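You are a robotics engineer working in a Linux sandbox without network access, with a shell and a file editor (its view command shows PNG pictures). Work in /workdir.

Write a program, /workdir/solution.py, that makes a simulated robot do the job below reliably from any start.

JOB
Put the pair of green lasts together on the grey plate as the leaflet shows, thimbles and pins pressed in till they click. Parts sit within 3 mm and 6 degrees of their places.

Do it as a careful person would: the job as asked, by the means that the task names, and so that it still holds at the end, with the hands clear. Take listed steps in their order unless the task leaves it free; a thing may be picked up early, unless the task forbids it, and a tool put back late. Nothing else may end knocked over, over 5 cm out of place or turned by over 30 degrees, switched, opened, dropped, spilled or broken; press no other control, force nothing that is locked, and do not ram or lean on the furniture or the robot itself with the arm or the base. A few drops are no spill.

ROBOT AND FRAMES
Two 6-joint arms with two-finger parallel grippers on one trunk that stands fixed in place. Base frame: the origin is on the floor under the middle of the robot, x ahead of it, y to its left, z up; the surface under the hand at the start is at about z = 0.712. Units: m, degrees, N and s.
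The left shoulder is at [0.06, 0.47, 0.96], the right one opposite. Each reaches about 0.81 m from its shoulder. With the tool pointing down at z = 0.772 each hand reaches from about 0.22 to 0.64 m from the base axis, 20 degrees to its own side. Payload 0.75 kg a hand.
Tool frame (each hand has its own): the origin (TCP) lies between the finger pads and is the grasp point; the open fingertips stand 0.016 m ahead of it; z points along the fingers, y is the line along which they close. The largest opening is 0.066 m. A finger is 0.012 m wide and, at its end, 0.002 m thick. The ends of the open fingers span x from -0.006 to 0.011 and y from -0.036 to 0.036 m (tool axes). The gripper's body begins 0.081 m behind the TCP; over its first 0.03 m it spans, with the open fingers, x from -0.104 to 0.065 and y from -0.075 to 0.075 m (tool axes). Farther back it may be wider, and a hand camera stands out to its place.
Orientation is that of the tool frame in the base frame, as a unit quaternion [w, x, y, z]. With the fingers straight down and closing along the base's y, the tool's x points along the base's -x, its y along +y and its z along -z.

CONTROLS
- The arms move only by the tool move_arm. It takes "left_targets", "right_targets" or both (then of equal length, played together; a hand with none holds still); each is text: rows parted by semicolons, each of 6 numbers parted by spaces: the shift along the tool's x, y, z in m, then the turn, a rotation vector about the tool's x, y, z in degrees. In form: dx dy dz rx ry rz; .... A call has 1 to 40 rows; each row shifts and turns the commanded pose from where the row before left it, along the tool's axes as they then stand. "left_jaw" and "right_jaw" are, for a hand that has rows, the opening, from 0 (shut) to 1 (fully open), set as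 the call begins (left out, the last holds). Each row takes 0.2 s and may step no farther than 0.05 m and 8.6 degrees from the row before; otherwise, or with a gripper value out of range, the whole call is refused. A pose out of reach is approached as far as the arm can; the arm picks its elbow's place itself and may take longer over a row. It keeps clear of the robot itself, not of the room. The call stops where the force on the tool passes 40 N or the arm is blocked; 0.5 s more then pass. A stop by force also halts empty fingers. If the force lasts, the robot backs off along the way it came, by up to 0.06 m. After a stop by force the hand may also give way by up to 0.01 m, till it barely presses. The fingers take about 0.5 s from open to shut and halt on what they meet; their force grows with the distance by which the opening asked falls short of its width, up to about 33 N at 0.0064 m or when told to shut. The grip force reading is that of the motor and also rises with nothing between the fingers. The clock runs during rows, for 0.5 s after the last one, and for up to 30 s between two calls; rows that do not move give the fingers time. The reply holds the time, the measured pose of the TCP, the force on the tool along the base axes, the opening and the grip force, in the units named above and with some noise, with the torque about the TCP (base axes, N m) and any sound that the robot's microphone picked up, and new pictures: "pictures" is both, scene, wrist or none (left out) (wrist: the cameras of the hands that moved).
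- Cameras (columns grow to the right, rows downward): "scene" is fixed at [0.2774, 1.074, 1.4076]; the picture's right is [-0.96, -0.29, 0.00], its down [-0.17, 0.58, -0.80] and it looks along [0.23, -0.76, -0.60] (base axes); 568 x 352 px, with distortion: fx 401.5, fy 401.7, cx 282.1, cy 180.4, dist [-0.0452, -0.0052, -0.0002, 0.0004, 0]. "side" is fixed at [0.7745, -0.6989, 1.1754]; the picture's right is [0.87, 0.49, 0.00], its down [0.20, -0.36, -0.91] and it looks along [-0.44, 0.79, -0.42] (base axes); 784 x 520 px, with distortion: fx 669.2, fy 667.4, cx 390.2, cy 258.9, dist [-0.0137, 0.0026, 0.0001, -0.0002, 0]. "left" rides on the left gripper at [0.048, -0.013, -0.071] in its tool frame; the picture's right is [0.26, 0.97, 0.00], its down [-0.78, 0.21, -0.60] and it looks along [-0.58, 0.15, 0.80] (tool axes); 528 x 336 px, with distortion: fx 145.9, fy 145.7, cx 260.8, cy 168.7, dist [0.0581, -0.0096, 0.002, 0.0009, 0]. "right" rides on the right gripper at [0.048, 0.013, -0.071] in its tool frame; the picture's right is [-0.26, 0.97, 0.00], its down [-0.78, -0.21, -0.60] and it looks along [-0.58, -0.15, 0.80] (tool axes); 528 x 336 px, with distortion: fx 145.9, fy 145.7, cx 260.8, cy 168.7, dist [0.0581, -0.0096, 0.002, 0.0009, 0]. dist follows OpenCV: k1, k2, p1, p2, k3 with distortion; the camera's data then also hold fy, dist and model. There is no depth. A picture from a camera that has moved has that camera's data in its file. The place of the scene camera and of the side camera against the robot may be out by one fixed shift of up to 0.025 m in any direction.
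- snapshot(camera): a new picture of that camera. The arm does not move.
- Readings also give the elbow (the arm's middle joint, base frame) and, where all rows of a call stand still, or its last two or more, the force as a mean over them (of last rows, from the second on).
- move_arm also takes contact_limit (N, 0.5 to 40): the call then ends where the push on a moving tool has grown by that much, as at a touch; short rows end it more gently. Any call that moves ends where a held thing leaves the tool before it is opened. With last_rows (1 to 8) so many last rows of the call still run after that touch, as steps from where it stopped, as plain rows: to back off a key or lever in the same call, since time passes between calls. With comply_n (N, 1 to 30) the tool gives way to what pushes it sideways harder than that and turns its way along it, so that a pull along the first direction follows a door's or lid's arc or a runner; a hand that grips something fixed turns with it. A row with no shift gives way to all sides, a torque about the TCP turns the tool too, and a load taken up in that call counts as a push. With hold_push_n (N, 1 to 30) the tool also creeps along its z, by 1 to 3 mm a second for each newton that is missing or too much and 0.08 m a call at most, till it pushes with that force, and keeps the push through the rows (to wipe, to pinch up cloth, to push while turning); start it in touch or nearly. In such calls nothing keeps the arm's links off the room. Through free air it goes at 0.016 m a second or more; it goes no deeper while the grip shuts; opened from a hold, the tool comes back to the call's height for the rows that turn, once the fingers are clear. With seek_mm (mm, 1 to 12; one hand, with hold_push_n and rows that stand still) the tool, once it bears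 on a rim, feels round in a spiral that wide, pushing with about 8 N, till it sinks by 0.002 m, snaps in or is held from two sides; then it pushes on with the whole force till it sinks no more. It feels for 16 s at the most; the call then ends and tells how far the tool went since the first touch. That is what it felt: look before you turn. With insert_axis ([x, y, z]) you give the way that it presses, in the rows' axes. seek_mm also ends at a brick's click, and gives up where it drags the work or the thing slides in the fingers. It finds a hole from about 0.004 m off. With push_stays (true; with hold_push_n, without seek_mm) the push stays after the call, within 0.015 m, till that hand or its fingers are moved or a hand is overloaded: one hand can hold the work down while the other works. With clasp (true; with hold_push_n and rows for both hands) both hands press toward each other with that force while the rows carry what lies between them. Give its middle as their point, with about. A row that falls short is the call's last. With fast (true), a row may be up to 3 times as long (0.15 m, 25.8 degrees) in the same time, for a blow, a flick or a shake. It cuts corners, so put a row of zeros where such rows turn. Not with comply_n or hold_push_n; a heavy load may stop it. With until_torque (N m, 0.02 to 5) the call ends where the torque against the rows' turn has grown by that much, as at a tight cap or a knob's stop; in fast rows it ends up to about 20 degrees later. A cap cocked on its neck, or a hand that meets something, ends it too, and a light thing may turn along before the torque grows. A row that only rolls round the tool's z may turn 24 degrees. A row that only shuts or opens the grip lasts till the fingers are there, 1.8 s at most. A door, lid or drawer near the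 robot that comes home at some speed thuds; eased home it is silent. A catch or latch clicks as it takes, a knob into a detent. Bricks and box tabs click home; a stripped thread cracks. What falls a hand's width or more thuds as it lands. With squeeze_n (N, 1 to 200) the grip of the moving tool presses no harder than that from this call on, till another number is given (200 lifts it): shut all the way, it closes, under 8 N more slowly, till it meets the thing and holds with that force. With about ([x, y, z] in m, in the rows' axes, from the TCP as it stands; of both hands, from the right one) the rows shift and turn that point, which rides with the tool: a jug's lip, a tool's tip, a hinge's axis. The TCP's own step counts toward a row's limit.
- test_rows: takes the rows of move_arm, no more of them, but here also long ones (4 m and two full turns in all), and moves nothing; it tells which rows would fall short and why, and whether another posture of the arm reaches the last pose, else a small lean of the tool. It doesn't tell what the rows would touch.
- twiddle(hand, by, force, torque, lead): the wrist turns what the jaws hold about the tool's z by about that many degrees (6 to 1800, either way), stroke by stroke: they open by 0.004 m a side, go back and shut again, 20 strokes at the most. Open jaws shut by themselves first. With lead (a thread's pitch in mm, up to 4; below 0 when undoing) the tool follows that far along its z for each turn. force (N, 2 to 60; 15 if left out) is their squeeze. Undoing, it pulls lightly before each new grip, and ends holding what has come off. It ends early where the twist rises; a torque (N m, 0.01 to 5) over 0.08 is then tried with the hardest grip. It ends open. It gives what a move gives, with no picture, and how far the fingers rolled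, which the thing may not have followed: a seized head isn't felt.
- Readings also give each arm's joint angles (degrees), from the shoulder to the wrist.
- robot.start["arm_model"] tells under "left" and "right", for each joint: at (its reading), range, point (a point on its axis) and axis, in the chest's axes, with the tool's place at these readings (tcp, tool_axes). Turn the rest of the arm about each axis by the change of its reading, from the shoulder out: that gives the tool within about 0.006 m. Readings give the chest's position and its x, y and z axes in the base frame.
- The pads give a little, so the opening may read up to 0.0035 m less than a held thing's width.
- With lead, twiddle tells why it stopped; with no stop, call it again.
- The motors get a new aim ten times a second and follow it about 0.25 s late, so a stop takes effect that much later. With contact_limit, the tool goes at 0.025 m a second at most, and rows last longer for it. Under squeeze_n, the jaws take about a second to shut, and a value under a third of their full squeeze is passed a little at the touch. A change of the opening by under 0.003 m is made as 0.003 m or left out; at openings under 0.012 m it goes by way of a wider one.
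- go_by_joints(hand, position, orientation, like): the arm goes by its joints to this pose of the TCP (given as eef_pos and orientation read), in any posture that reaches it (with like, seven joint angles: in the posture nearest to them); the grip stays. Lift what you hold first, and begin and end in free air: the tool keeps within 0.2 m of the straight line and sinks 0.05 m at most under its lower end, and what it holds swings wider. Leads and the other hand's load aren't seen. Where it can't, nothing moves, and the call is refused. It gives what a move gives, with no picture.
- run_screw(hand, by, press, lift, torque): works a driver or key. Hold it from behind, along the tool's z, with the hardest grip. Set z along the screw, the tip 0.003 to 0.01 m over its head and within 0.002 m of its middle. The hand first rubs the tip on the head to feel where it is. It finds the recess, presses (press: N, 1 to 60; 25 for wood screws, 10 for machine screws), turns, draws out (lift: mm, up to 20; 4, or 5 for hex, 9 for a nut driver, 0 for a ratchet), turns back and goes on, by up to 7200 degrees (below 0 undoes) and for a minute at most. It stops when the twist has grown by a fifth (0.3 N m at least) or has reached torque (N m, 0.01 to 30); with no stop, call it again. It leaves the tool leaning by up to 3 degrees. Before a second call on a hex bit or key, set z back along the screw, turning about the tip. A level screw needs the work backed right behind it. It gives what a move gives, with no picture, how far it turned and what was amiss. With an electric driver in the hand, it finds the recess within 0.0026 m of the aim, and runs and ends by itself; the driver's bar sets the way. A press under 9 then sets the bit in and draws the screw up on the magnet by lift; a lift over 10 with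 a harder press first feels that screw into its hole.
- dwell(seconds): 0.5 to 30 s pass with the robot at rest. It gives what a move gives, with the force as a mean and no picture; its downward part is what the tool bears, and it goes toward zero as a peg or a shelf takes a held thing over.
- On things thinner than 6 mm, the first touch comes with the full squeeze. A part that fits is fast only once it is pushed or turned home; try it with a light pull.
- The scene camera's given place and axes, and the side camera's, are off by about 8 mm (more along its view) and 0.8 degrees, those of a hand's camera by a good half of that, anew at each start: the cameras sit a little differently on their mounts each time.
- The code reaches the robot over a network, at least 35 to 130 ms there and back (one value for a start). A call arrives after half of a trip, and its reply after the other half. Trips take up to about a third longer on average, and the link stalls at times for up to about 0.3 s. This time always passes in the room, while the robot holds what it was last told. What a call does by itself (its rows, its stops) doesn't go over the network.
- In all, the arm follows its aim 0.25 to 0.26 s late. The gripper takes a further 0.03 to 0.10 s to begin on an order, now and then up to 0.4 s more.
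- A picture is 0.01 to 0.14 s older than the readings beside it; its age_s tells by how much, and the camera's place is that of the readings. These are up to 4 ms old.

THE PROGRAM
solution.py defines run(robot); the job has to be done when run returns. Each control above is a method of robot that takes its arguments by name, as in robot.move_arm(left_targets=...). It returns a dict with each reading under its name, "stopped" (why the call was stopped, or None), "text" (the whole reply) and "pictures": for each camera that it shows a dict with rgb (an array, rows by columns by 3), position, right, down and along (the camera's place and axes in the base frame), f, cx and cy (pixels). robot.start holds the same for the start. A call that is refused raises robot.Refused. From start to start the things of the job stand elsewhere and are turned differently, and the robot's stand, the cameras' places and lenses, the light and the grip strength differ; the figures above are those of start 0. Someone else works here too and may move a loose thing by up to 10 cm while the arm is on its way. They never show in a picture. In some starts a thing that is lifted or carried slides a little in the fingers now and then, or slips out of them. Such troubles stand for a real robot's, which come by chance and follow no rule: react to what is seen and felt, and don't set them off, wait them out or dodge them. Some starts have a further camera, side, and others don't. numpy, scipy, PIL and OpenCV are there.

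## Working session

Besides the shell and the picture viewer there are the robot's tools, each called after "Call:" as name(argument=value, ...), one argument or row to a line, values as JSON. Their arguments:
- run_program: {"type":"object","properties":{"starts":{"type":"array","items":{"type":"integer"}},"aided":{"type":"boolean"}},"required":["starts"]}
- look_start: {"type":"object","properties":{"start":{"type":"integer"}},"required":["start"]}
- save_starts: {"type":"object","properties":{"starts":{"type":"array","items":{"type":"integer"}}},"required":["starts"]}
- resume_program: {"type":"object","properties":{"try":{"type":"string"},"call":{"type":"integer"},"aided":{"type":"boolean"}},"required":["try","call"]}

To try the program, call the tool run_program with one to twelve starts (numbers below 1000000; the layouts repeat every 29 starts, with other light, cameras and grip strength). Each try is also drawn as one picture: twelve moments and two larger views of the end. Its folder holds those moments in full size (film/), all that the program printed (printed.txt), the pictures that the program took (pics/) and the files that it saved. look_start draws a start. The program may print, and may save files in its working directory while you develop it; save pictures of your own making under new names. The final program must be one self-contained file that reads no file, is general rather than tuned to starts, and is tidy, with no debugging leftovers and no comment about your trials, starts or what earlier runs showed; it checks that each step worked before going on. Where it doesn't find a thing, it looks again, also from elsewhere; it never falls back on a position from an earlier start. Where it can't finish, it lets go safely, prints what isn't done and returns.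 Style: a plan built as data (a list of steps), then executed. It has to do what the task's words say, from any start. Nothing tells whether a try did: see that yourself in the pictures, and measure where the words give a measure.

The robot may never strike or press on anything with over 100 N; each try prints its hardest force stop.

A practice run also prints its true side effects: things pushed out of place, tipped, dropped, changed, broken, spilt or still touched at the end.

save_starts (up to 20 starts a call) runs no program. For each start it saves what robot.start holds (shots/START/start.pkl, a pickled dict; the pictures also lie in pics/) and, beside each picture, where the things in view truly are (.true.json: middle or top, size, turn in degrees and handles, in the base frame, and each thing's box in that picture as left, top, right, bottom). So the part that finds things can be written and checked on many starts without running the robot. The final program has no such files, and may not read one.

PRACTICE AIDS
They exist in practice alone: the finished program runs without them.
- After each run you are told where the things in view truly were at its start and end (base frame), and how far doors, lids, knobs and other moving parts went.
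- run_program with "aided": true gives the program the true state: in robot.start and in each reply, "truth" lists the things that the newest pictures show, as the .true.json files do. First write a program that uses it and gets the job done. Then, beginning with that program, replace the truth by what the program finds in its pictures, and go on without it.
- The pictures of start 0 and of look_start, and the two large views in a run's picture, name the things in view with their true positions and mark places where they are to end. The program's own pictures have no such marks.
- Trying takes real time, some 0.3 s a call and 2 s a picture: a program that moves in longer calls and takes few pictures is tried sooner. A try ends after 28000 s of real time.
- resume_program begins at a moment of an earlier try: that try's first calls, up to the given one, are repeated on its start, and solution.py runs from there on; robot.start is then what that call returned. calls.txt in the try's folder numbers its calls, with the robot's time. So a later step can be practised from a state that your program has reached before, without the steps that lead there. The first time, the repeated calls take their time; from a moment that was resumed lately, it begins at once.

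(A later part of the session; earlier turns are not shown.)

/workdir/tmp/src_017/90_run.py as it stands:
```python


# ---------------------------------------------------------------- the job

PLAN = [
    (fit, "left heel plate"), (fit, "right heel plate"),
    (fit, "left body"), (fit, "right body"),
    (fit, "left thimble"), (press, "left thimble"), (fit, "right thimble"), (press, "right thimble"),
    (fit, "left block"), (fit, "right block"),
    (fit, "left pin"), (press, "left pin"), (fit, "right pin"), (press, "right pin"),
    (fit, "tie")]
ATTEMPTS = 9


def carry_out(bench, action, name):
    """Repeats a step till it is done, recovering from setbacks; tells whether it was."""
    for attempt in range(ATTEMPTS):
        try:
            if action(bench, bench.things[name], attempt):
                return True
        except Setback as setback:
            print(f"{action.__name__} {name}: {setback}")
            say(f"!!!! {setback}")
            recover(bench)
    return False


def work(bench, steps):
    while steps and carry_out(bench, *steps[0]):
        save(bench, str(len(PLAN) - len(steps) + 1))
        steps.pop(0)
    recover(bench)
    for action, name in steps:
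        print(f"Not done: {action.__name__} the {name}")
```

```bash
cd /workdir; wc -l src/*.py; cat src/65_survey.py
```

```text
    10 src/00_head.py
   167 src/10_geom.py
    84 src/20_models.py
   258 src/30_vision.py
    60 src/35_belief.py
    97 src/40_arm.py
   242 src/45_hand.py
   175 src/50_things.py
   210 src/60_bench.py
   233 src/65_survey.py
   203 src/70_plan.py
   347 src/80_work.py
    45 src/90_run.py
  2131 total


# ---------------------------------------------------------------- surveying the bench

OVERVIEWS = [(0.40, 0.02), (0.33, 0.05), (0.48, 0.05), (0.40, 0.2), (0.36, -0.12)]
# Views of the plate for calibration: distance, turn of the tool, lean, and the lean's direction.
CALIBRATION_VIEWS = [(0.24, 70, 15, 0), (0.2, 0, 32, 50), (0.2, -80, 32, -50), (0.18, -150, 15, 0), (0.17, 150, 35, 0)]
CLOSE_VIEWS, FURTHER_VIEWS = [(50, 25, 50), (-20, 5, 0)], [(-70, 35, -60), (140, 20, 0)]
# Marks for how well a thing fits the pictures.
SURE, LIKELY, DOUBTFUL, UNLIKELY = 0.66, 0.61, 0.55, 0.48
SWEEPS = {"left": (0.04, 0.115, 0.19, 0.265, 0.33), "right": (0.04, 0.115, 0.19, 0.265, 0.34, 0.41, 0.47)}


def find_plate(bench, arm):
    """Looks for the plate from high up, from one place after another."""
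    plate, bordered = bench.plate, plate_mesh(border=True)
    for x, y in [plate.frame[:2, 3]] * plate.known + [(x, y * SIGN[arm.side]) for x, y in OVERVIEWS]:
        tool = bench.viewpoint(arm, np.array([x, y, TABLE]), 0.33, yaw=0)
        if tool is None:
            continue
        bench.travel(arm, tool, WIDEST)
        view = bench.photograph(arm)
        guesses = Chart([view], (0.2, -0.35), (0.7, 0.35), 4 * MM).candidates(bordered, PLATE.lies, 3)
        fit = max((best_fit(view, bordered, guess @ at(yaw=yaw), spread([5, 5, 10], 3))
                   for _, guess in guesses for yaw in (0, 90, 180, 270)), key=lambda fit: fit.worth)
        if fit.weakest > 0.5 and fit.worth > 0.6:
            if not plate.known:
                plate.put(flat(*fit.frame[:2, 3], heading(fit.frame[:, 0])), loose_doubt(30, 8))
            fit = bench.sight(view, arm, plate, [fit.frame])
            if fit and fit.sound:
                plate.checked = True
                return
    raise Setback("the plate is not in sight")


def views_of(bench, arm, target, ways):
    """Pictures of a point, each taken at a distance, a turn of the tool, a lean, and a direction of that lean."""
    return [bench.look(arm)[0] for way in ways if bench.aim_at(arm, target, *way)]


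def sweep(bench, arm, ahead=0.0):
    """Overlapping pictures of the bench, in a row from the plate outward on the arm's own side."""
    views, sign = [], SIGN[arm.side]
    for offset in SWEEPS[arm.side]:
        tool = bench.viewpoint(arm, bench.plate.frame[:3, 3] + [ahead, sign * offset, 0], 0.22, -90 * sign)
        if tool is not None:
            bench.travel(arm, tool, WIDEST)
            views.append(bench.look(arm)[0])
    return views


def tinge(view, kind, frame):
    """How far the picture is too colourful where a thing would be, if that is a grey one."""
    points = carry(frame, kind.middle + 0.6 * (kind.mesh.points - kind.middle))
    colours = view.sample(view.rgb, view.pixels(points)[None])[0]
    return kind.grey * max(np.median(np.ptp(colours, axis=1) / (colours.max(1) + 25)) - 0.13, 0)


def plain_mark(view, kind, fit):
    return fit.quality - tinge(view, kind, fit.frame)


def strict_mark(view, kind, fit):
    """For close views of things of no telling colour: each corner has to show, on edges that run its way."""
    corners = (carry(inverse(fit.frame), fit.line.points) > kind.middle) @ [1, 2, 4]
    shown = (np.bincount(corners, fit.trust, 8) + 0.4) / (np.bincount(corners, minlength=8) + 2)
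    crossing = (unit(view.sample(view.slope(0, 1), fit.line.pixels[None])[0]) * fit.line.across).sum(1)
    return 0.8 * shown.mean() + 0.76 * (crossing ** 2).mean() - 0.4 * tinge(view, kind, fit.frame) - 0.35


def appraise(views, kind, guess, doubt=loose_doubt(3, 10), judge=plain_mark):
    """How well a thing at about a guessed pose fits the nearest views, and its better pose."""
    middle, marks, jitter, later = carry(guess, kind.middle), [], spread(0.8, 0.3), doubt / 5
    views = [view for view in views if view.shows(carry(guess, kind.mesh.points)).mean() > 0.7]
    for view in sorted(views, key=lambda view: np.linalg.norm(view.camera[:3, 3] - middle))[:5 if kind.grey else 3]:
        fit = best_fit(view, kind.mesh, guess, doubt + jitter)
        if fit.count:
            marks.append(judge(view, kind, fit) - 0.003 * fit.surprise)
        if fit.sound:
            guess = nudged(guess, doubt @ np.linalg.solve(doubt + jitter, step_to(guess, fit.frame)))
            doubt = later
    return (sum(marks) + 0.12) / (len(marks) + 0.3), guess


def likeliest(views, kind, guesses, doubt=loose_doubt(3, 10), judge=plain_mark):
    """The best mark and pose of a thing near any of some scored guesses, whichever way round."""
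    found = [(mark + 0.7 * score, frame) for score, guess in guesses
             for mark, frame in (appraise(views, kind, lookalike, doubt, judge) for lookalike in kind.lookalikes(guess))]
    return max(found + [(0, None)], key=lambda pair: pair[0])


def scan(bench, views, thing, rest, low, high, apart=22 * MM):
    """Scored guesses at where a thing rests within a stretch of the bench, and the views without its neighbours."""
    kind, small = thing.kind, thing.kind.radius < 0.035
    foot, terrain = TABLE + carry(rest, kind.mesh.points)[:, 2].min(), bench.terrain(without=thing)
    neighbours = [other.points for other in bench.standing() if other is not thing and other.points[:, 2].min() > foot - 8 * MM]
    views = [view.without(neighbours) for view in views]
    guesses = Chart(views, low, high, 1.5 * MM if small else 3 * MM).candidates(kind.mesh, rest, 100, apart)
    guesses = [(score, guess) for score, guess in guesses if abs(terrain.height(carry(guess, kind.middle)) - foot) < 5 * MM]
    return views, guesses[:4 if kind in GREEN else 30 + 4 * len(bench.duds)]


def identify(bench, views, thing, rests, low, high):
    """Puts a thing where it most likely rests within a stretch of the bench, or leaves it unknown."""
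    thing.known, thing.checked, found = False, False, []
    for rest in rests:
        masked, guesses = scan(bench, views, thing, rest, low, high)
        fresh = [pair for pair in guesses if all(np.linalg.norm(pair[1][:3, 3] - dud) > 0.015 for dud, _ in bench.duds)]
        found.append(likeliest(masked, thing.kind, fresh, thing.leeway))
    mark, frame = max(found, key=lambda pair: pair[0])
    if mark > DOUBTFUL:
        thing.put(frame, loose_doubt(2, 4))


def find_pin(bench, views, pin):
    """Puts a pin in whichever hole of the rack shows one that is not spoken for."""
    rack, pin.known = bench.things["rack"], False
    holes = [rack.frame @ at(x) @ PIN.stands for x in RACK_HOLES] * rack.known
    others = [thing.frame[:3, 3] for thing in bench.standing() if thing.kind is PIN]
    found = [appraise(views, PIN, hole) for hole in holes if all(np.linalg.norm(hole[:3, 3] - o) > 0.015 for o in others)]
    mark, frame = max(found + [(0.5, None)], key=lambda pair: pair[0])
    if frame is not None:
        pin.put(frame, spread([1.5, 1.5, 0.3], 1.5))


def seek(bench, views, thing, low, high):
    """Searches a stretch of the bench for a thing, and for what it stands on. What has fallen may lie on the plate."""
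    if thing.kind is PIN:
        find_pin(bench, views, thing)
        if thing.known or not thing.fallen:
            return
    if thing.kind is TIE:
        bench.things["rest"].known = False
        identify(bench, views, thing, [TIE.stands], low, high)
        if thing.known:
            bench.things["rest"].put(thing.frame @ inverse(TIE.stands), loose_doubt(1, 1))
    elif thing.fallen:
        rests = [at(z=height) @ rest for height in (0, PLATE_TOP) for rest in (thing.kind.lies, *thing.kind.topples)]
        identify(bench, views, thing, rests, low, high)
    else:
        identify(bench, views, thing, [thing.kind.lies], low, high)


def stretch(bench, side=None):
    """The corners of the part of the bench where the parts lie, or of one side of it."""
    x, y = bench.plate.frame[:2, 3]
    return (x - 0.17, y - 0.53 * (side != "left")), (x + 0.17, y + 0.36 * (side != "right"))


def survey(bench, plate, attempt):
    """Calibrates both arms on the plate and finds the parts; the tall ones must be known before any is moved."""
    views = []
    for arm in bench.arms.values():
        arm.go_home()
    for arm in bench.arms.values():
        find_plate(bench, arm)
        views_of(bench, arm, plate.middle, CALIBRATION_VIEWS)
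        views += sweep(bench, arm)
    plate.pose.observe(plate.frame, spread(0.02, 0.01))
    bench.clear(plate)
    for thing in sorted(bench.things.values(), key=lambda thing: (thing.kind.grey, -thing.kind.radius)):
        if thing.kind not in (PLATE, REST):
            seek(bench, views, thing, *stretch(bench, thing.name.split()[0] if thing.kind in GREEN else None))
            if thing.known and not thing.kind.grey:
                bench.clear(thing)
    for kind in (HEEL, THIMBLE, PIN):
        left, right = (thing for thing in bench.things.values() if thing.kind is kind)
        if left.known and right.known and left.middle[1] < right.middle[1]:
            left.pose, right.pose = right.pose, left.pose
            left.checked, right.checked = right.checked, left.checked
    for thing in bench.things.values():
        if not thing.known and thing.kind in (TIE, PIN, *GREEN) and attempt < 2:
            locate(bench, thing, attempt)
    return True


def inspect(bench, thing):
    """Looks at a resting thing closely from two sides, or four if in doubt. Returns its mark and its pose."""
    thing.pose.value = thing.kind.levelled(thing.frame)
    kind, middle, doubt, thing.checked, views = thing.kind, thing.middle, thing.leeway, False, []
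    judge = strict_mark if kind.grey and middle[2] < TABLE + 0.03 else plain_mark
    for ways in (CLOSE_VIEWS, FURTHER_VIEWS):
        views += views_of(bench, bench.nearest(middle), middle, [(0.11 + kind.radius, *way) for way in ways])
        screened, guesses = [bench.around(view, thing) for view in views], [thing.frame]
        mark, frame = likeliest(screened, kind, [(0, thing.frame)], doubt, judge)
        if mark < SURE:
            rest, reach = centred(thing.frame), 0.03 + kind.radius
            guesses += [guess for _, guess in scan(bench, views, thing, rest, middle[:2] - reach, middle[:2] + reach, 7 * MM)[1][:6]]
            mark, frame = likeliest(screened, kind, [(0, guess) for guess in guesses], doubt, judge)
        say(f"     inspect {thing.name} mark {mark:.2f} at {np.round(frame[:3, 3] / MM) if mark else ''}")
        if not UNLIKELY < mark < SURE:
            break
    return mark - 0.04 * thing.fallen, frame


def inspections(bench, thing):
    """Inspects the places where a thing may be: where it was, around there, and then all over the bench."""
    was, bench.duds = thing.middle if thing.known else None, [dud for dud in bench.duds if dud[1] < UNLIKELY]
    if thing.known:
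        yield inspect(bench, thing)
    for nearby in (True, False)[was is None:]:
        corners = stretch(bench)
        if nearby:
            arm, spot = bench.nearest(was), np.r_[was[:2], TABLE]
            views = sum((views_of(bench, arm, spot + [0, dy, 0], [(0.2, 90 * np.sign(dy))]) for dy in (-0.07, 0, 0.07)), [])
            corners = np.clip(np.clip(was[:2], *corners) + [[-0.14], [0.14]], *corners)
        else:
            views = sum((sweep(bench, arm, ahead) for arm in bench.arms.values() for ahead in (-0.06, 0.06)), [])
        if thing.kind is PIN:
            seek(bench, views, bench.things["rack"], *corners)
        for _ in range(2 if nearby else 5):
            seek(bench, views, thing, *corners)
            if not thing.known:
                break
            place, sighting = thing.frame[:3, 3], inspect(bench, thing)
            bench.duds.append((place, sighting[0]))
            yield sighting


def locate(bench, thing, attempt):
    """Makes sure where a loose thing is. A doubtful sighting counts only if there is no better one anywhere."""
    best = (DOUBTFUL - 0.006 * attempt, None)
    for sighting in inspections(bench, thing):
        best = max(best, sighting, key=lambda pair: pair[0])
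        if best[0] > LIKELY:
            break
    mark, frame = best
    thing.known = thing.checked = frame is not None
    require(thing.known, f"the {thing.name} is not in sight")
    thing.put(frame, loose_doubt(2, 3) + spread([0, 0, 1], [2, 2, 0]) * thing.fallen)
    bench.duds = []
    if mark > LIKELY:
        bench.clear(thing)
```

```bash
cd /workdir; cat src/80_work.py src/90_run.py
```

```text
# ---------------------------------------------------------------- picking and placing

# Where a part is tried, in mm from where its seat is seen, till it goes in.
TRIALS = [(0, 0), (0, 0), (0, 0), (1.2, 0), (-1.2, 0), (0, 1.2), (0, -1.2)]
HOVER = 4 * MM


def sees(bench, arm, thing, leeway=None, worth=0.0):
    fit = bench.look(arm, thing, leeway)[1]
    return fit is not None and fit.sound and fit.worth > worth


def about_pads(arm, mm, degrees):
    """The doubt of a held thing that may slide and turn about the place where the fingers touch it."""
    carried = lever(arm.held.pose.value[:3, 3] - arm.grasp.pad)
    return carried @ spread(mm, degrees) @ carried.T


def grips(arm):
    return max(arm.grasp.width - 7 * MM, 1.2 * MM) < arm.opening < arm.grasp.width + 4 * MM


def watch(bench, arm):
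    """Makes sure that the held thing is still in the fingers, and learns how it may have slid."""
    play = arm.grasp.play + 1
    for eye in (eye for eye in (arm, bench.other(arm)) if not eye.parked):
        for scale in (1, 2.5):
            if sees(bench, eye, arm.held, about_pads(arm, [3 * scale, 0.5, 3 * scale], [play, 8 * scale, play])):
                break
        require(grips(arm), f"the {arm.held.name} has left the fingers")


def confirm(bench, arm, thing):
    """Makes sure that a thing lies under the fingers, and the way round it was thought to."""
    view, fit = bench.look(arm, thing, loose_doubt(3, 6))
    if fit is None or fit.worth < 0.6:
        mark, frame = likeliest([bench.around(view, thing)], thing.kind, [(0, thing.frame)])
        if mark > 0.58 and np.linalg.norm(step_to(thing.frame, frame)[3:]) > 1:
            thing.put(frame, loose_doubt(2, 3))
            thing.measured, fit = True, None
    require(fit is not None and fit.sound, f"the {thing.name} does not lie as it seemed to")


def reach(bench, arm, thing, grasp):
    """Brings the fingers to where they are to hold a thing."""
    kind, held, terrain = thing.kind, inverse(grasp.tool), bench.terrain(without=thing)
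    planned = stance(arm.side, kind, thing.frame, grasp.tool, grasp.hand, terrain)[1]

    def goal(height):
        return shifted(kind.aligned(thing.frame, planned @ held) @ grasp.tool, UP * height)

    bench.travel(arm, goal(0.03), grasp.opening, descend=False)
    for height in (0.03, 5 * MM):
        require(sees(bench, arm, thing, loose_doubt(3, 6)), f"the {thing.name} is not where it was")
        arm.approach(goal(height), grasp.pad)
    confirm(bench, arm, thing)
    if not grasp.width:
        arm.grip(0)
    if grasp.low and (not grasp.width or terrain.gaps(carry(goal(0), grasp.hand), terrain.near).min() < 5 * MM):
        arm.settle(goal(3.5 * MM), grasp.pad, 0.9 * MM, 1.5 * MM, 4)
        arm.glide(goal(-4 * MM), grasp.pad, LIGHT_TOUCH)
    else:
        arm.settle(goal(0), grasp.pad, 0.9 * MM, 0.8 * MM, 6)
    note("at grasp", arm, thing, arm.miss(goal(0), grasp.pad))


def take(bench, arm, thing, grasp):
    """Closes the fingers on a thing."""
    reach(bench, arm, thing, grasp)
    arm.grasp, thing.origin = grasp, thing.frame
    arm.grip(min(grasp.width + 3 * MM, grasp.opening))
    arm.grip(0, grasp.squeeze)
    require(grips(arm), f"the fingers have missed the {thing.name}")
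    thing.pose.loosen(spread([1.5, 1.5, 0.3], [1, 1, 4]))
    thing.attach(arm)
    thing.pose.observe(thing.kind.aligned(inverse(grasp.tool), thing.pose.value),
                       about_pads(arm, [20, 35 * grasp.width + 0.1, 20], [grasp.play, 30, grasp.play]))


def pick(bench, arm, thing, grasp):
    """Takes a thing and lifts it clear."""
    stood = thing.stands
    take(bench, arm, thing, grasp)
    sees(bench, arm, thing)
    if stood:
        require(arm.glide(shifted(arm.tool, UP * 0.02), grasp.pad, 28, 0.03, 4 * MM) < 5 * MM, f"the {thing.name} is stuck")
    arm.rise(0.02)
    watch(bench, arm)
    note("lifted", arm, thing, step_to(thing.kind.aligned(inverse(grasp.tool), thing.pose.value), thing.pose.value))


class Delivery:
    """The way of a held thing into a seat."""

    def __init__(self, bench, arm, seat):
        self.bench, self.arm, self.seat, self.thing = bench, arm, seat, arm.held
        self.depth, self.aside = seat.entry - seat.release, seat.aside
        frame, terrain = shifted(seat.frame(bench), UP * seat.release), bench.terrain()
        for held in (inverse(self.thing.pose.value), arm.grasp.tool):
            value, self.planned = stance(arm.side, self.thing.kind, frame, held, arm.grasp.hand, terrain, self.depth + 0.02)
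            if value < np.inf:
                break

    @property
    def tip(self):
        return carry(self.thing.pose.value, self.seat.tip)

    def goal(self, height):
        frame = self.thing.kind.aligned(self.seat.frame(self.bench) @ pose(self.aside), self.planned @ self.thing.pose.value)
        return shifted(frame @ inverse(self.thing.pose.value), UP * height)

    def miss(self, height):
        return self.arm.miss(self.goal(height), self.tip)

    def askew(self):
        """Whether the thing has turned so far in the fingers that the hand has to come anew."""
        return np.linalg.norm(self.miss(0)[3:]) > 7 * DEG

    def come_near(self):
        self.bench.travel(self.arm, self.goal(self.seat.entry + 0.012), descend=False)
        for height in (0.012, HOVER + 2 * MM):
            watch(self.bench, self.arm)
            if self.askew():
                return
            self.arm.approach(self.goal(self.seat.entry + height), self.tip)

    def line_up(self, aside):
        """Hovers over the seat till the pictures agree; tells whether it came to that."""
        self.aside, height = aside, self.seat.entry + HOVER
        for _ in range(4):
            watch(self.bench, self.arm)
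            note("hover", self.arm, self.thing, self.miss(height))
            if self.askew():
                return False
            off = np.hypot(*self.miss(height)[:2])
            self.arm.settle(self.goal(height), self.tip, 0.7 * MM, 2 * MM, 6)
            if off < 2 * MM:
                break
        return True

    def lower(self):
        """Lowers the thing and tells whether it went in; if not, it is lifted off again."""
        self.arm.glide(self.goal(self.seat.release - 0.5 * MM), self.tip, self.seat.force, self.depth - 2 * MM)
        if self.seat.release:
            watch(self.bench, self.arm)
        miss = self.miss(self.seat.release)
        note("down", self.arm, self.thing, miss)
        if not self.depth or -miss[2] < max(2.8 * MM, self.depth - 5.7 * MM) and np.hypot(*miss[:2]) < 4 * MM:
            return True
        self.arm.rise(max(miss[2] + self.depth + HOVER, HOVER))
        return False


def place(bench, arm, seat):
    """Brings the held thing into a seat and lets it go. The other hand's camera helps with pins and after a miss."""
    thing, way = arm.held, None
    for count, trial in enumerate(TRIALS):
        if way is None or way.askew():
            way = Delivery(bench, arm, seat)
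            way.come_near()
            if way.askew():
                continue
        if count or thing.stands and thing.kind is PIN:
            bench.assist(arm, carry(thing.frame, seat.tip) + UP * 5 * MM)
        if way.line_up(np.r_[trial, 0] * MM) and way.lower():
            thing.detach()
            arm.grip(min(arm.grasp.width + 8 * MM, arm.grasp.opening))
            return arm.rise(0.03)
    raise Setback(f"the {thing.name} does not go in")


def drag(bench, arm, thing, hook, spot):
    """Draws a thing over the bench to a spot."""
    reach(bench, arm, thing, hook)
    with contextlib.suppress(Setback):
        arm.follow(line(arm.side, arm.angles, spot @ inverse(thing.frame) @ arm.tool, 0.008), push=arm.pressing(-3.5 * MM))
    note("dragged", arm, thing)
    thing.put(spot, loose_doubt(10, 20))
    thing.checked = False
    arm.grip(hook.opening)
    arm.rise(0.02)


def measure(bench, thing, ways):
    """Looks at a thing that was just let go over its seat, from where the hand is and then in the given ways."""
    arm, fall = bench.worker, min(SEATS[thing.name].error(bench, thing)[2], 0)
    thing.pose.loosen(spread([1, 1, 1 - fall / MM / 2], MM / thing.kind.radius / DEG))
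    thing.pose.value = shifted(thing.frame, UP * fall * 0.7)
    for base in (bench.things[name] for name in SEATS[thing.name].bases):
        base.pose.loosen(loose_doubt(0.8, 1.2) * (base.kind in BODY.values()))
    seen = [sees(bench, eye, thing, spread(3, 6)) for eye in (bench.other(arm), arm) if not eye.parked]
    for way in ways if any(seen) else CLOSE_VIEWS:
        if bench.aim_at(arm, thing.middle, 0.1 + thing.kind.radius, *way):
            seen.append(sees(bench, arm, thing, spread(3, 6), 0.56))
    note(f"measured {np.array(seen, int)}", arm, thing, SEATS[thing.name].error(bench, thing))
    require(any(seen[-2:]), f"the {thing.name} is not seen in its place")


def sits(bench, thing, limits, allowance=1.0):
    """Whether a thing is on its seat within limits: sideways and upward in mm, tilted and turned in degrees."""
    seat = SEATS[thing.name]
    error = seat.error(bench, thing, seat.datum)
    off = np.hypot(*error[:2]) / MM, -error[2] / MM, np.hypot(*error[3:5]) / DEG, abs(error[5]) / DEG
    return bool((np.array(off) < np.array(limits) * allowance).all())


def trust_seat(bench, thing):
    """Takes in that a thing stands level on its seat."""
    thing.pose.loosen(spread([0, 0, 0.5], [0.5, 0.5, 0]))
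    thing.pose.observe(nudged(thing.frame, SEATS[thing.name].error(bench, thing)), spread([3, 3, 0.1], [0.1, 0.1, 3]))


# ---------------------------------------------------------------- after a setback

def put_back(bench, arm):
    """Returns a thing that is still in the fingers to where it was taken from."""
    thing = arm.held
    if thing and grips(arm):
        racked = thing.kind.stands is not None and thing.origin[2, 2] > 0.9
        arm.rise(0.015)
        place(bench, arm, Seat([], thing.origin, tip=SEATS[thing.name].tip / MM, entry=18 * racked))


def open_hand(bench, arm):
    """Opens the fingers. What they held is reckoned to have dropped on its seat, on its old place, or between."""
    thing = arm.held
    if thing:
        thing.detach()
        below = shifted(thing.origin, (thing.frame - thing.origin)[:3, 3] * [1, 1, 0])
        near = [frame for frame in (thing.origin, SEATS[thing.name].frame(bench)) if np.hypot(*(frame - below)[:2, 3]) < 0.025]
        thing.put((near + [below])[0], loose_doubt(10, 20))
        thing.checked, thing.fallen = False, True
    if not arm.parked:
        arm.grip(np.clip(arm.opening + 8 * MM, 0.02, WIDEST))


def recover(bench):
    """Empties the working hand and takes both arms to their resting poses."""
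    arm = bench.worker
    for remedy, subject in [(put_back, arm), (open_hand, arm)] + [(Bench.park, bench.other(arm)), (Bench.park, arm)] * 2:
        try:
            remedy(bench, subject)
        except MISHAPS as setback:
            print(f"While recovering: {setback}")
            say(f"!!!! recovering: {setback}")


# ---------------------------------------------------------------- the steps of the job

def fit(bench, thing, attempt):
    """Moves a part to its seat, or to a spot from which it can be taken there. Tells whether it now sits."""
    seat, askew, thing.measured = SEATS[thing.name], thing.measured, False
    if not askew:
        locate(bench, thing, attempt)
    if askew or not sits(bench, thing, seat.limits, 1.5):
        arm, grasp, target = choose(bench, thing, seat)
        note(f"== {thing.name} cost {thing.cost:.1f} {'seat' if target is seat else 'relay'}", arm, thing)
        if grasp in GRASPS[thing.kind]:
            pick(bench, arm, thing, grasp)
            place(bench, arm, target)
        else:
            drag(bench, arm, thing, grasp, target.local)
        if target is not seat:
            return False
    final, thing.fallen = thing.kind not in (HEEL, *PRESSES), True
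    measure(bench, thing, CLOSE_VIEWS * final)
    thing.seated = sits(bench, thing, seat.limits, 1.3 if attempt > 2 else 1)
    thing.measured = not thing.seated
    if thing.seated and final:
        trust_seat(bench, thing)
    return thing.seated


def tuck(bench, thing, attempt):
    """Draws the fingertips over the rim of a heel plate's pocket, both ways. Tells whether it is felt and seen to lie flush."""
    if not thing.seated and not fit(bench, thing, attempt):
        return False
    seat, caught = SEATS[thing.name], False

    def goal(height):
        return shifted(seat.frame(bench) @ touch.tool, UP * height)

    for touches in TUCKS:
        try:
            arm, touch, _ = choose_touch(bench, thing, seat.frame(bench), touches)
        except Setback:
            continue
        bench.travel(arm, goal(0.02), touch.opening)
        thing.pose.loosen(spread(1, 3))
        bench.look(arm)
        arm.approach(goal(5 * MM), FINGERTIP)
        arm.settle(goal(4 * MM), FINGERTIP, MM, 1.5 * MM, 4)
        arm.glide(goal(-4 * MM), FINGERTIP, LIGHT_TOUCH)
        note("tuck", arm, thing, arm.miss(goal(0), FINGERTIP))
        with contextlib.suppress(Setback):
            arm.grip(touch.width, squeeze=8)
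        note("tucked", arm, thing, arm.miss(goal(0), FINGERTIP))
        caught = arm.opening > touch.width + 2.3 * MM
        if caught:
            arm.grip(arm.opening + 4 * MM)
        arm.rise(0.02)
    thing.seated = False
    measure(bench, thing, CLOSE_VIEWS)
    flush = (attempt > 2 or not caught) and sits(bench, thing, FLUSH, 1 + attempt // 2 * 0.7)
    thing.seated = flush or attempt % 2 == 0 and sits(bench, thing, seat.limits)
    thing.measured = not thing.seated
    if flush:
        trust_seat(bench, thing)
    return flush


def press(bench, thing, attempt):
    """Pushes a thimble or a pin home with the fingertips. Tells whether it has clicked."""
    seat = SEATS[thing.name]
    if not thing.seated and not fit(bench, thing, attempt):
        return False
    arm, touch, tool = choose_touch(bench, thing, seat.frame(bench), PRESSES[thing.kind])

    def goal(height):
        top = shifted(thing.frame, UP * seat.error(bench, thing)[2]) @ touch.tool
        return pose(carry(top, FINGERTIP) - tool[:3, :3] @ FINGERTIP + UP * height, tool[:3, :3])

    def proud():
        return max(-seat.error(bench, thing)[2], 0)

    bench.travel(arm, goal(proud() + 0.015), touch.opening)
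    seen = sees(bench, arm, thing, spread([2, 2, 6], 4))
    arm.approach(goal(proud() + 4 * MM), FINGERTIP)
    thing.seated = sees(bench, arm, thing) or seen
    require(thing.seated, f"the {thing.name} is not in its hole")
    arm.settle(goal(proud() + 3 * MM), FINGERTIP, 0.7 * MM, 1.5 * MM, 5)
    snaps = arm.snaps
    note("press", arm, thing, arm.miss(goal(0), FINGERTIP))
    with contextlib.suppress(Setback):
        arm.glide(goal(-6 * MM), FINGERTIP, 30, 0.06, 3 * MM)
    note(f"pressed {arm.snaps - snaps}", arm, thing, arm.miss(goal(0), FINGERTIP))
    left = -arm.miss(goal(0), FINGERTIP)[2]
    thing.pose.loosen(spread([0.5, 0.5, 1], 1))
    thing.pose.value = shifted(thing.frame, UP * (np.clip(left, 0, proud()) - proud()))
    arm.rise(0.025)
    if arm.snaps > snaps:
        trust_seat(bench, thing)
        return True
    measure(bench, thing, CLOSE_VIEWS)
    return attempt > 1 and sits(bench, thing, (2.5, 1.2, 5, 180))


# ---------------------------------------------------------------- the job

PLAN = [
    (survey, "plate"),
    (fit, "left heel plate"), (tuck, "left heel plate"), (fit, "right heel plate"), (tuck, "right heel plate"),
    (fit, "left body"), (fit, "right body"),
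    (fit, "left thimble"), (press, "left thimble"), (fit, "right thimble"), (press, "right thimble"),
    (fit, "left block"), (fit, "right block"),
    (fit, "left pin"), (press, "left pin"), (fit, "right pin"), (press, "right pin"),
    (fit, "tie")]
ATTEMPTS = 12


def carry_out(bench, action, name):
    """Repeats a step till it is done, recovering from setbacks; tells whether it was."""
    for attempt in range(ATTEMPTS):
        try:
            if action(bench, bench.things[name], attempt):
                return True
        except MISHAPS as setback:
            print(f"To {action.__name__} the {name}: {setback}")
            say(f"!!!! {setback}")
            recover(bench)
    return False


def work(bench, steps):
    """Carries out steps in their order, and returns those that are left undone."""
    for count, step in enumerate(steps):
        if not carry_out(bench, *step):
            return steps[count:]
        save(bench, str(PLAN.index(step) + 1))
    return []


def run(robot):
    bench = Bench(robot)
    undone = work(bench, PLAN)
    recover(bench)
    for action, name in undone:
        print(f"Not done: {action.__name__} the {name}")
    if not undone:
        print("Both lasts are put together and tied.")
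```

```bash
cd /workdir; cat src/50_things.py src/60_bench.py
```

```text
# ---------------------------------------------------------------- the things of the job

DOWN = about("y", 180)


def at(x=0.0, y=0.0, z=0.0, yaw=0.0):
    """A level pose given in mm."""
    return flat(x * MM, y * MM, yaw, z * MM)


def lying(height, pitch, roll=0):
    return pose((0, 0, height * MM), about("y", pitch) @ about("x", roll))


def centred(frame):
    """A pose as it stands over the bench, brought to the origin."""
    return shifted(frame, -np.r_[frame[:2, 3], TABLE])


class Kind:
    """A shape, with the pose in which it `lies` on the bench, `stands` in its rack, or `topples` to in a fall.

    It looks the same in so many `turns` about its z, and nearly so in so many `flips` about the vertical.
    """

    def __init__(self, mesh, lies=at(), stands=None, topples=(), turns=1, flips=2, grey=False):
        self.mesh, self.lies, self.stands, self.topples, self.flips, self.grey = mesh, lies, stands, topples, flips, grey
        self.middle = (mesh.points.min(0) + mesh.points.max(0)) / 2
        self.radius = np.linalg.norm(mesh.points - self.middle, axis=1).max()
        self.spins = [at(yaw=360 * k / turns) for k in range(turns)]

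    def aligned(self, frame, like):
        """A pose turned about its z toward another, as far as that makes no difference."""
        yaw, pitch = heading((inverse(frame) @ like)[:3, 0]), 360 / len(self.spins)
        return frame @ at(yaw=yaw if len(self.spins) > 2 else round(yaw / pitch) * pitch)

    def levelled(self, frame):
        """The exact pose of resting on the bench or in its rack, if the given one is close to that."""
        rests = [flat(*frame[:2, 3], heading(frame[:, 0 if rest[2, 2] > 0.5 else 2])) @ rest
                 for rest in (self.lies, self.stands) if rest is not None]
        return next((rest for rest in rests if abs(rest - frame)[2, 3] < 5 * MM and angle(rest[:3, 2], frame[:3, 2]) < 8), frame)

    def lookalikes(self, frame):
        """The poses of a resting thing that are easily taken for the given one."""
        middle = pose(carry(frame, self.middle))
        return [middle @ at(yaw=360 * k / self.flips) @ inverse(middle) @ frame for k in range(self.flips)]


PLATE = Kind(plate_mesh(border=False))
HEEL = Kind(heel_mesh(), flips=4, grey=True)
BODY = {"left": Kind(body_mesh(), topples=[lying(31.5, -3, -100), lying(27, -4, 96)]),
        "right": Kind(body_mesh().mirrored(), topples=[lying(31.5, -3, 100), lying(27, -4, -96)])}
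BLOCK = {"left": Kind(block_mesh()), "right": Kind(block_mesh().mirrored())}
GREEN = (*BODY.values(), *BLOCK.values())
THIMBLE = Kind(thimble_mesh(), lying(6.7, 85.3), turns=36, grey=True)
PIN = Kind(pin_mesh(), lying(6.1, 85), at(z=47.5), turns=24, flips=1)
TIE = Kind(tie_mesh(), None, at(z=26), turns=2, flips=1)
RACK = Kind(rack_mesh(), turns=2, flips=1)
REST = Kind(box(55, 13, 22, "brass").plain(), turns=2, flips=1)


class Thing:
    """A thing on the bench or in a hand; while held, its pose counts in the tool's frame."""

    def __init__(self, belief, name, kind):
        self.name, self.kind = name, kind
        self.pose = Estimate(belief, np.eye(4), spread(1, 1))
        self.known = self.checked = self.measured = self.seated = self.fallen = False
        self.holder = self.origin = None

    @property
    def frame(self):
        return self.holder.tool @ self.pose.value if self.holder else self.pose.value

    @property
    def middle(self):
        return carry(self.frame, self.kind.middle)

    @property
    def points(self):
        return carry(self.frame, self.kind.mesh.points)

    @property
    def stands(self):
        """Whether it is upright with its pegs in holes."""
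        return self.kind.stands is not None and self.frame[2, 2] > 0.9

    @property
    def leeway(self):
        """How far it may be from a guessed resting pose."""
        return loose_doubt(3, 10) + spread([5, 5, 2.5], 5) * self.fallen

    def put(self, frame, doubt):
        self.pose.reset(frame, doubt)
        self.known, self.holder = True, None

    def attach(self, arm):
        back = np.kron(np.eye(2), arm.tool[:3, :3].T)
        terms = [(self.pose, back)] + [(estimate, -back @ effect) for estimate, effect in arm.effects(self.frame[:3, 3])]
        self.pose.recast(inverse(arm.tool) @ self.frame, terms)
        self.holder, arm.held, self.seated, self.fallen = arm, self, False, False

    def detach(self):
        arm = self.holder
        self.pose.recast(self.frame, [(self.pose, np.kron(np.eye(2), arm.tool[:3, :3]))] + arm.effects(self.frame[:3, 3]))
        self.holder = arm.held = None


def loose_doubt(mm, degrees):
    """The doubt of a thing that may have slid and turned on what it stands on."""
    return spread([mm, mm, 0.1], [0.1, 0.1, degrees])


# ---------------------------------------------------------------- free space

# The robot's stand is a slab that overhangs the bench.
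SLAB_FRONT, SLAB_BOTTOM, SLAB_TOP = 0.18, 0.79, 0.836
CLUTTER_HEIGHT, STRAY = 0.07, 0.1


def overhung(points, bottom=0.0, margin=0.014):
    """How far those of some points that are above `bottom` reach under the slab, or into it."""
    beside = (points[:, 2] > bottom) & (points[:, 2] < SLAB_TOP + 5 * MM)
    return max(SLAB_FRONT + margin - points[beside, 0].min(initial=1), 0)


class Terrain:
    """The heights of everything on the bench, widened by various margins.

    The slab, and the clutter that is feared beyond the things that were seen, count in the two widest maps only.
    A further map holds all the places to which loose things may have strayed unseen.
    """

    LOW, CELL, SHAPE = np.array([0.0, -0.9]), 2 * MM, (450, 900)

    def __init__(self, things, cleared, floor, unseen):
        heights = np.full(self.SHAPE, floor, np.float32)
        self.strays = np.full(self.SHAPE, TABLE + unseen, np.float32)
        for thing in things:
            faces = thing.points[thing.kind.mesh.faces[thing.kind.mesh.solid]]
            tops, layer = faces[..., 2].max(1), np.zeros_like(heights)
            for k in np.argsort(tops):
                cv2.fillConvexPoly(layer, self.cells(faces[k])[:, ::-1].copy(), float(tops[k]))
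            heights = np.maximum(heights, layer)
            if thing.kind is not PLATE and not thing.seated:
                cv2.circle(layer, self.cells(thing.middle)[::-1].tolist(), int((STRAY + thing.kind.radius) / self.CELL), tops.max(), -1)
                self.strays = np.maximum(self.strays, layer)
        clutter = TABLE + np.clip(1.5 * (self.outside(np.r_[cleared, cleared * [0, 1, 1]]) - 0.025), 0, CLUTTER_HEIGHT)
        feared = np.maximum(heights, clutter)
        feared[:int(SLAB_FRONT / self.CELL) + 1] = SLAB_TOP
        self.near, self.close, self.wide, self.far = (cv2.dilate(layer, cv2.getStructuringElement(cv2.MORPH_ELLIPSE, (n, n)))
                                                      for layer, n in ((heights, 3), (heights, 5), (feared, 11), (feared, 25)))

    def outside(self, points):
        """How far each cell lies outside the hull of some points."""
        cells = np.ones(self.SHAPE, np.uint8)
        if len(points):
            cv2.fillConvexPoly(cells, cv2.convexHull(self.cells(points)[:, ::-1].copy()), 0)
        return np.minimum(cv2.distanceTransform(cells, cv2.DIST_L2, 3), 500) * self.CELL

    def cells(self, points):
        return np.clip(((points[..., :2] - self.LOW) / self.CELL).round(), 0, np.array(self.SHAPE) - 1).astype(np.int32)

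    def height(self, points):
        return self.near[tuple(self.cells(points).T)]

    def gaps(self, points, heights):
        """How far each point is above one of the height maps."""
        return points[:, 2] - heights[tuple(self.cells(points).T)]

    def climb(self, points):
        """How far a set of points has to rise to travel safely."""
        return max(0.022 - self.gaps(points, self.far).min(), 0.015 - self.gaps(points, self.strays).min(), 0)


# ---------------------------------------------------------------- travelling and looking

def attitude(toward, lean, yaw):
    """A tool that points down, turned by `yaw`, with its fingers tipped by `lean` toward a heading."""
    return about("z", toward) @ about("y", -lean) @ about("z", yaw - toward) @ DOWN


def route(arm, tool, bulk, terrain):
    """Joint angles out from under the slab and straight up, across above everything, and likewise down to a pose."""
    end = joints_for(arm.side, tool, 0)
    require(end is not None, f"the {arm.side} arm cannot reach a pose")

    def column(angles):
        path = [angles]
        for way, length in ((AHEAD, overhung), (UP, terrain.climb)):
            foot = chain(arm.side, path[-1])[0]
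            if length(carry(foot, bulk)):
                path += line(arm.side, path[-1], shifted(foot, way * length(carry(foot, bulk))), 0.02)
        return path

    up, down = column(arm.angles), column(end)[::-1]
    span = np.abs(down[0] - up[-1])
    across = np.linspace(up[-1], down[0], int(span[:3].max() / 3 + span.max() / 12) + 3)
    lifts = np.zeros(len(across))
    for k, angles in enumerate(across[1:-1], 1):
        while lifts[k] < 25 and terrain.climb(carry(chain(arm.side, angles - [0, lifts[k], 0, 0, 0, 0])[0], bulk)) > 2 * MM:
            lifts[k] += 0.5
    across[1:-1, 1] -= np.maximum.reduce([lifts[:-2], lifts[1:-1], lifts[2:]])
    return up[1:], list(across[1:]), down[1:]


def vantage(arm, target, distance, rotation, terrain):
    """The pose in which a hand's camera sees a point beside the fingers, or None if the arm cannot take it."""
    eye = target - distance * rotation @ about("y", -4)[:, 2]
    tool = pose(eye - rotation @ arm.mount.value[:3, 3], rotation)
    if overhung(np.linspace(eye, target, 20), SLAB_BOTTOM) or joints_for(arm.side, tool, 6) is None:
        return None
    return tool if terrain.gaps(carry(tool, arm.bulk()), terrain.wide).min() > 0.015 else None


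class Bench:
    """Both arms and all the things."""

    def __init__(self, robot):
        self.belief = Belief()
        self.arms = {side: Arm(robot, side, self.belief) for side in SIGN}
        kinds = {"plate": PLATE, "rack": RACK, "tie": TIE, "rest": REST}
        for side in SIGN:
            kinds.update({f"{side} body": BODY[side], f"{side} block": BLOCK[side], f"{side} heel plate": HEEL,
                          f"{side} thimble": THIMBLE, f"{side} pin": PIN})
        self.things = {name: Thing(self.belief, name, kind) for name, kind in kinds.items()}
        self.plate, self.cleared, self.duds = self.things["plate"], np.zeros((0, 3)), []
        self.worker = self.arms["left"]

    def standing(self):
        return [thing for thing in self.things.values() if thing.known and not thing.holder]

    def nearest(self, point):
        return self.arms["left" if point[1] > 0 else "right"]

    def other(self, arm):
        return self.arms["right" if arm.side == "left" else "left"]

    def clear(self, thing):
        """Notes that the bench is free of clutter as far as a thing that was surely seen."""
        self.cleared, thing.checked = np.r_[self.cleared, thing.points[::5]], True

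    def terrain(self, without=None):
        """The terrain without one thing. What is held is carried low, as long as all the other things are known."""
        floor = min(without.points[:, 2].min(), TABLE) if without and without.known else TABLE
        low = self.worker.held and all(thing.known or thing.kind.radius < 0.03 for thing in self.things.values())
        return Terrain([thing for thing in self.standing() if thing is not without], self.cleared, floor, 0.018 if low else CLUTTER_HEIGHT)

    def drive(self, arm, tool, opening=None, descend=True):
        bulk = np.r_[arm.bulk(), arm.bulk(opening)]
        up, across, down = route(arm, tool, bulk, self.terrain())
        arm.parked, descend = False, descend or bool(overhung(carry(tool, bulk)))
        if opening is not None and len(up) > 1:
            arm.follow(up)
            up = []
        arm.follow(up + across + down * descend, opening)

    def park(self, arm):
        if not arm.parked:
            self.drive(arm, arm.home)
            arm.go_home()

    def travel(self, arm, tool, opening=None, descend=True):
        """Takes one arm to a pose, or to the travelling height if that is straight above it, with the other arm out of its way."""
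        self.park(self.other(arm))
        self.worker = arm
        self.drive(arm, tool, opening, descend)

    def assist(self, arm, target):
        """Brings the other hand's camera, if it can come, to see a point under this hand from the side."""
        helper, terrain, options = self.other(arm), self.terrain(), []
        if not helper.parked:
            return
        hand = KDTree(np.concatenate([carry(arm.tool, hand_points(arm.opening)) + UP * h for h in (-0.025, 0, 0.025)]))
        for distance, lean, aside, yaw in itertools.product((0.14, 0.17, 0.2, 0.23), (35, 45, 55, 65), range(-75, 76, 15),
                                                            (0, 60, -60, 120, -120, 180)):
            toward = heading(target - shoulder(helper.side)) + aside
            rotation = attitude(toward, lean, toward + yaw)
            merit = (0.6 + abs(rotation[:, 2] @ arm.tool[:3, 1])) * np.sin(lean * DEG) / (distance + 0.05) - abs(yaw) / 600
            options.append((merit, distance, rotation))
        for _, distance, rotation in sorted(options, key=lambda option: -option[0]):
            tool = vantage(helper, target, distance, rotation, terrain)
            if tool is None:
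                continue
            ray = np.linspace(target, carry(tool, helper.mount.value[:3, 3]), 16)[4:]
            if hand.query(ray)[0].min() < 0.015 or terrain.gaps(ray, terrain.near).min() < 5 * MM:
                continue
            path = sum(route(helper, tool, helper.bulk(WIDEST), terrain), [])[::-1]
            if all(hand.query(carry(chain(helper.side, angles)[0], helper.bulk(WIDEST)))[0].min() > 0.035 for angles in path):
                return self.drive(helper, tool, WIDEST)

    def viewpoint(self, arm, target, distance, yaw=None, lean=0, aside=0):
        """A pose, as near as can be to the one asked, from which a hand's camera sees a point."""
        toward, terrain = heading(target - shoulder(arm.side)), self.terrain()
        yaw = toward if yaw is None else yaw
        for further, more, spin in itertools.product((0, 0.025, 0.05, 0.08), (0, 8, 16, 24, 32, 40, 50, -10, -20),
                                                     (0, 30, -30, 60, -60, 180)):
            tool = vantage(arm, target, distance + further, attitude(toward + aside * (more < 20), lean + more, yaw + spin), terrain)
            if tool is not None:
                return tool
        return None

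    def aim_at(self, arm, target, distance, yaw=0, lean=0, aside=0):
        """Turns a camera on a point, and tells whether it could; the turn of the tool counts from the arm's direction."""
        tool = self.viewpoint(arm, target, distance, heading(target - shoulder(arm.side)) + yaw, lean, aside)
        if tool is not None:
            self.travel(arm, tool, WIDEST)
        return tool is not None

    def photograph(self, arm):
        view, other = arm.picture(), self.other(arm)
        if arm.opening > 0.06 and np.trace(arm.mount.doubt[:3, :3]) > (0.4 * MM) ** 2:
            self.sight_fingers(view, arm)
        mask_fingers(view, arm.tool, arm.opening)
        if not other.parked:
            fingers = fingers_mesh(other.opening)
            view.screens = [carry(other.tool, fingers.points)[fingers.triangles]]
        return view

    def look(self, arm, target=None, leeway=None):
        """Takes a picture and learns from every known thing in it; returns the view and the fit of the target."""
        view = self.photograph(arm)
        things = [thing for thing in self.things.values() if thing.known and thing.checked and thing.kind is not REST]
        for thing in things:
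            if thing is not self.plate and not thing.holder:
                thing.pose.loosen(loose_doubt(0.25, 0.25 * MM / thing.kind.radius / DEG))
        order = sorted(things, key=lambda thing: (thing.holder not in (None, arm), thing is not target, -thing.kind.radius))
        fits = {thing: self.sight(view, arm, thing, leeway=leeway if thing is target else None) for thing in order}
        return view, fits.get(target)

    def sight_fingers(self, view, arm):
        """Learns where the camera sits on the hand from where it sees the fingers."""
        tool = arm.tool
        rates = self.belief.rates([(arm.mount, -lever(tool[:3, 3] - view.camera[:3, 3]) @ np.kron(np.eye(2), tool[:3, :3]))])
        doubt = rates @ self.belief.doubt @ rates.T + spread(0.3, 0.3)
        fit = Fit(view, fingers_mesh(arm.opening), tool, doubt, blurs=(14, 12, 10, 8, 6, 5, 4, 3, 2, 1.4, 1, 0.7))
        if fit.quality > 0.6:
            self.belief.learn(rates, doubt, step_to(tool, fit.frame), fit.doubt)
            view.camera = arm.camera

    def around(self, view, thing):
        """A copy of a view that knows which other things may be seen before or behind a thing."""
        view = copy.copy(view)
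        for other in self.things.values():
            if other.known and other is not thing:
                rays = np.array([thing.middle, other.middle]) - view.camera[:3, 3]
                reach = np.arcsin(np.minimum([thing.kind.radius, other.kind.radius] / np.linalg.norm(rays, axis=1), 1))
                if angle(*rays) < reach.sum() / DEG:
                    triangles = [other.points[other.kind.mesh.triangles]]
                    view.screens, view.greenery = view.screens + triangles, view.greenery + triangles * (other.kind in GREEN)
        return view

    def sight(self, view, arm, thing, hints=(), leeway=None):
        """Fits one thing to a fresh view, and learns from it if the fit is sound.

        The further doubt `leeway` is granted only if the thing then fits clearly better. Otherwise a thing
        in the camera's own hand looks as it did before, and teaches nothing.
        """
        frame, ray = thing.frame, thing.middle - view.camera[:3, 3]
        place, distance = frame[:3, 3], np.linalg.norm(ray)
        if distance > 0.26 + thing.kind.radius * 1.5 or not view.shows(thing.points[::3]).any():
            return None
        terms = [(arm.mount, -lever(place - view.camera[:3, 3]) @ np.kron(np.eye(2), arm.tool[:3, :3]))]
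        terms += [(estimate, -effect) for estimate, effect in arm.effects(place)]
        if thing.holder:
            terms += [(thing.pose, np.kron(np.eye(2), thing.holder.tool[:3, :3]))] + thing.holder.effects(place)
        else:
            terms += [(thing.pose, np.eye(6))]
        rates = self.belief.rates(terms)
        blur = 0.002 * distance / thing.kind.radius
        doubt = rates @ self.belief.doubt @ rates.T + spread(1.2 * distance, blur / DEG)
        doubt[:3, :3] += np.outer(ray, ray) * blur ** 2
        fit = best_fit(self.around(view, thing), thing.kind.mesh, frame, doubt, hints)
        if leeway is not None:
            axes = rates[:, thing.pose.slot]
            moved = best_fit(self.around(view, thing), thing.kind.mesh, frame, doubt + axes @ leeway @ axes.T)
            if moved.sound and min(moved.worth - fit.worth, moved.quality - fit.quality) > (0.14 if thing.holder in (None, arm) else 0.07):
                thing.pose.loosen(leeway)
                return self.sight(view, arm, thing, [moved.frame])
        if fit.sound and (leeway is None or thing.holder is not arm):
            self.belief.learn(rates, doubt, step_to(frame, fit.frame), fit.doubt)
            view.camera = arm.camera
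        return fit
```

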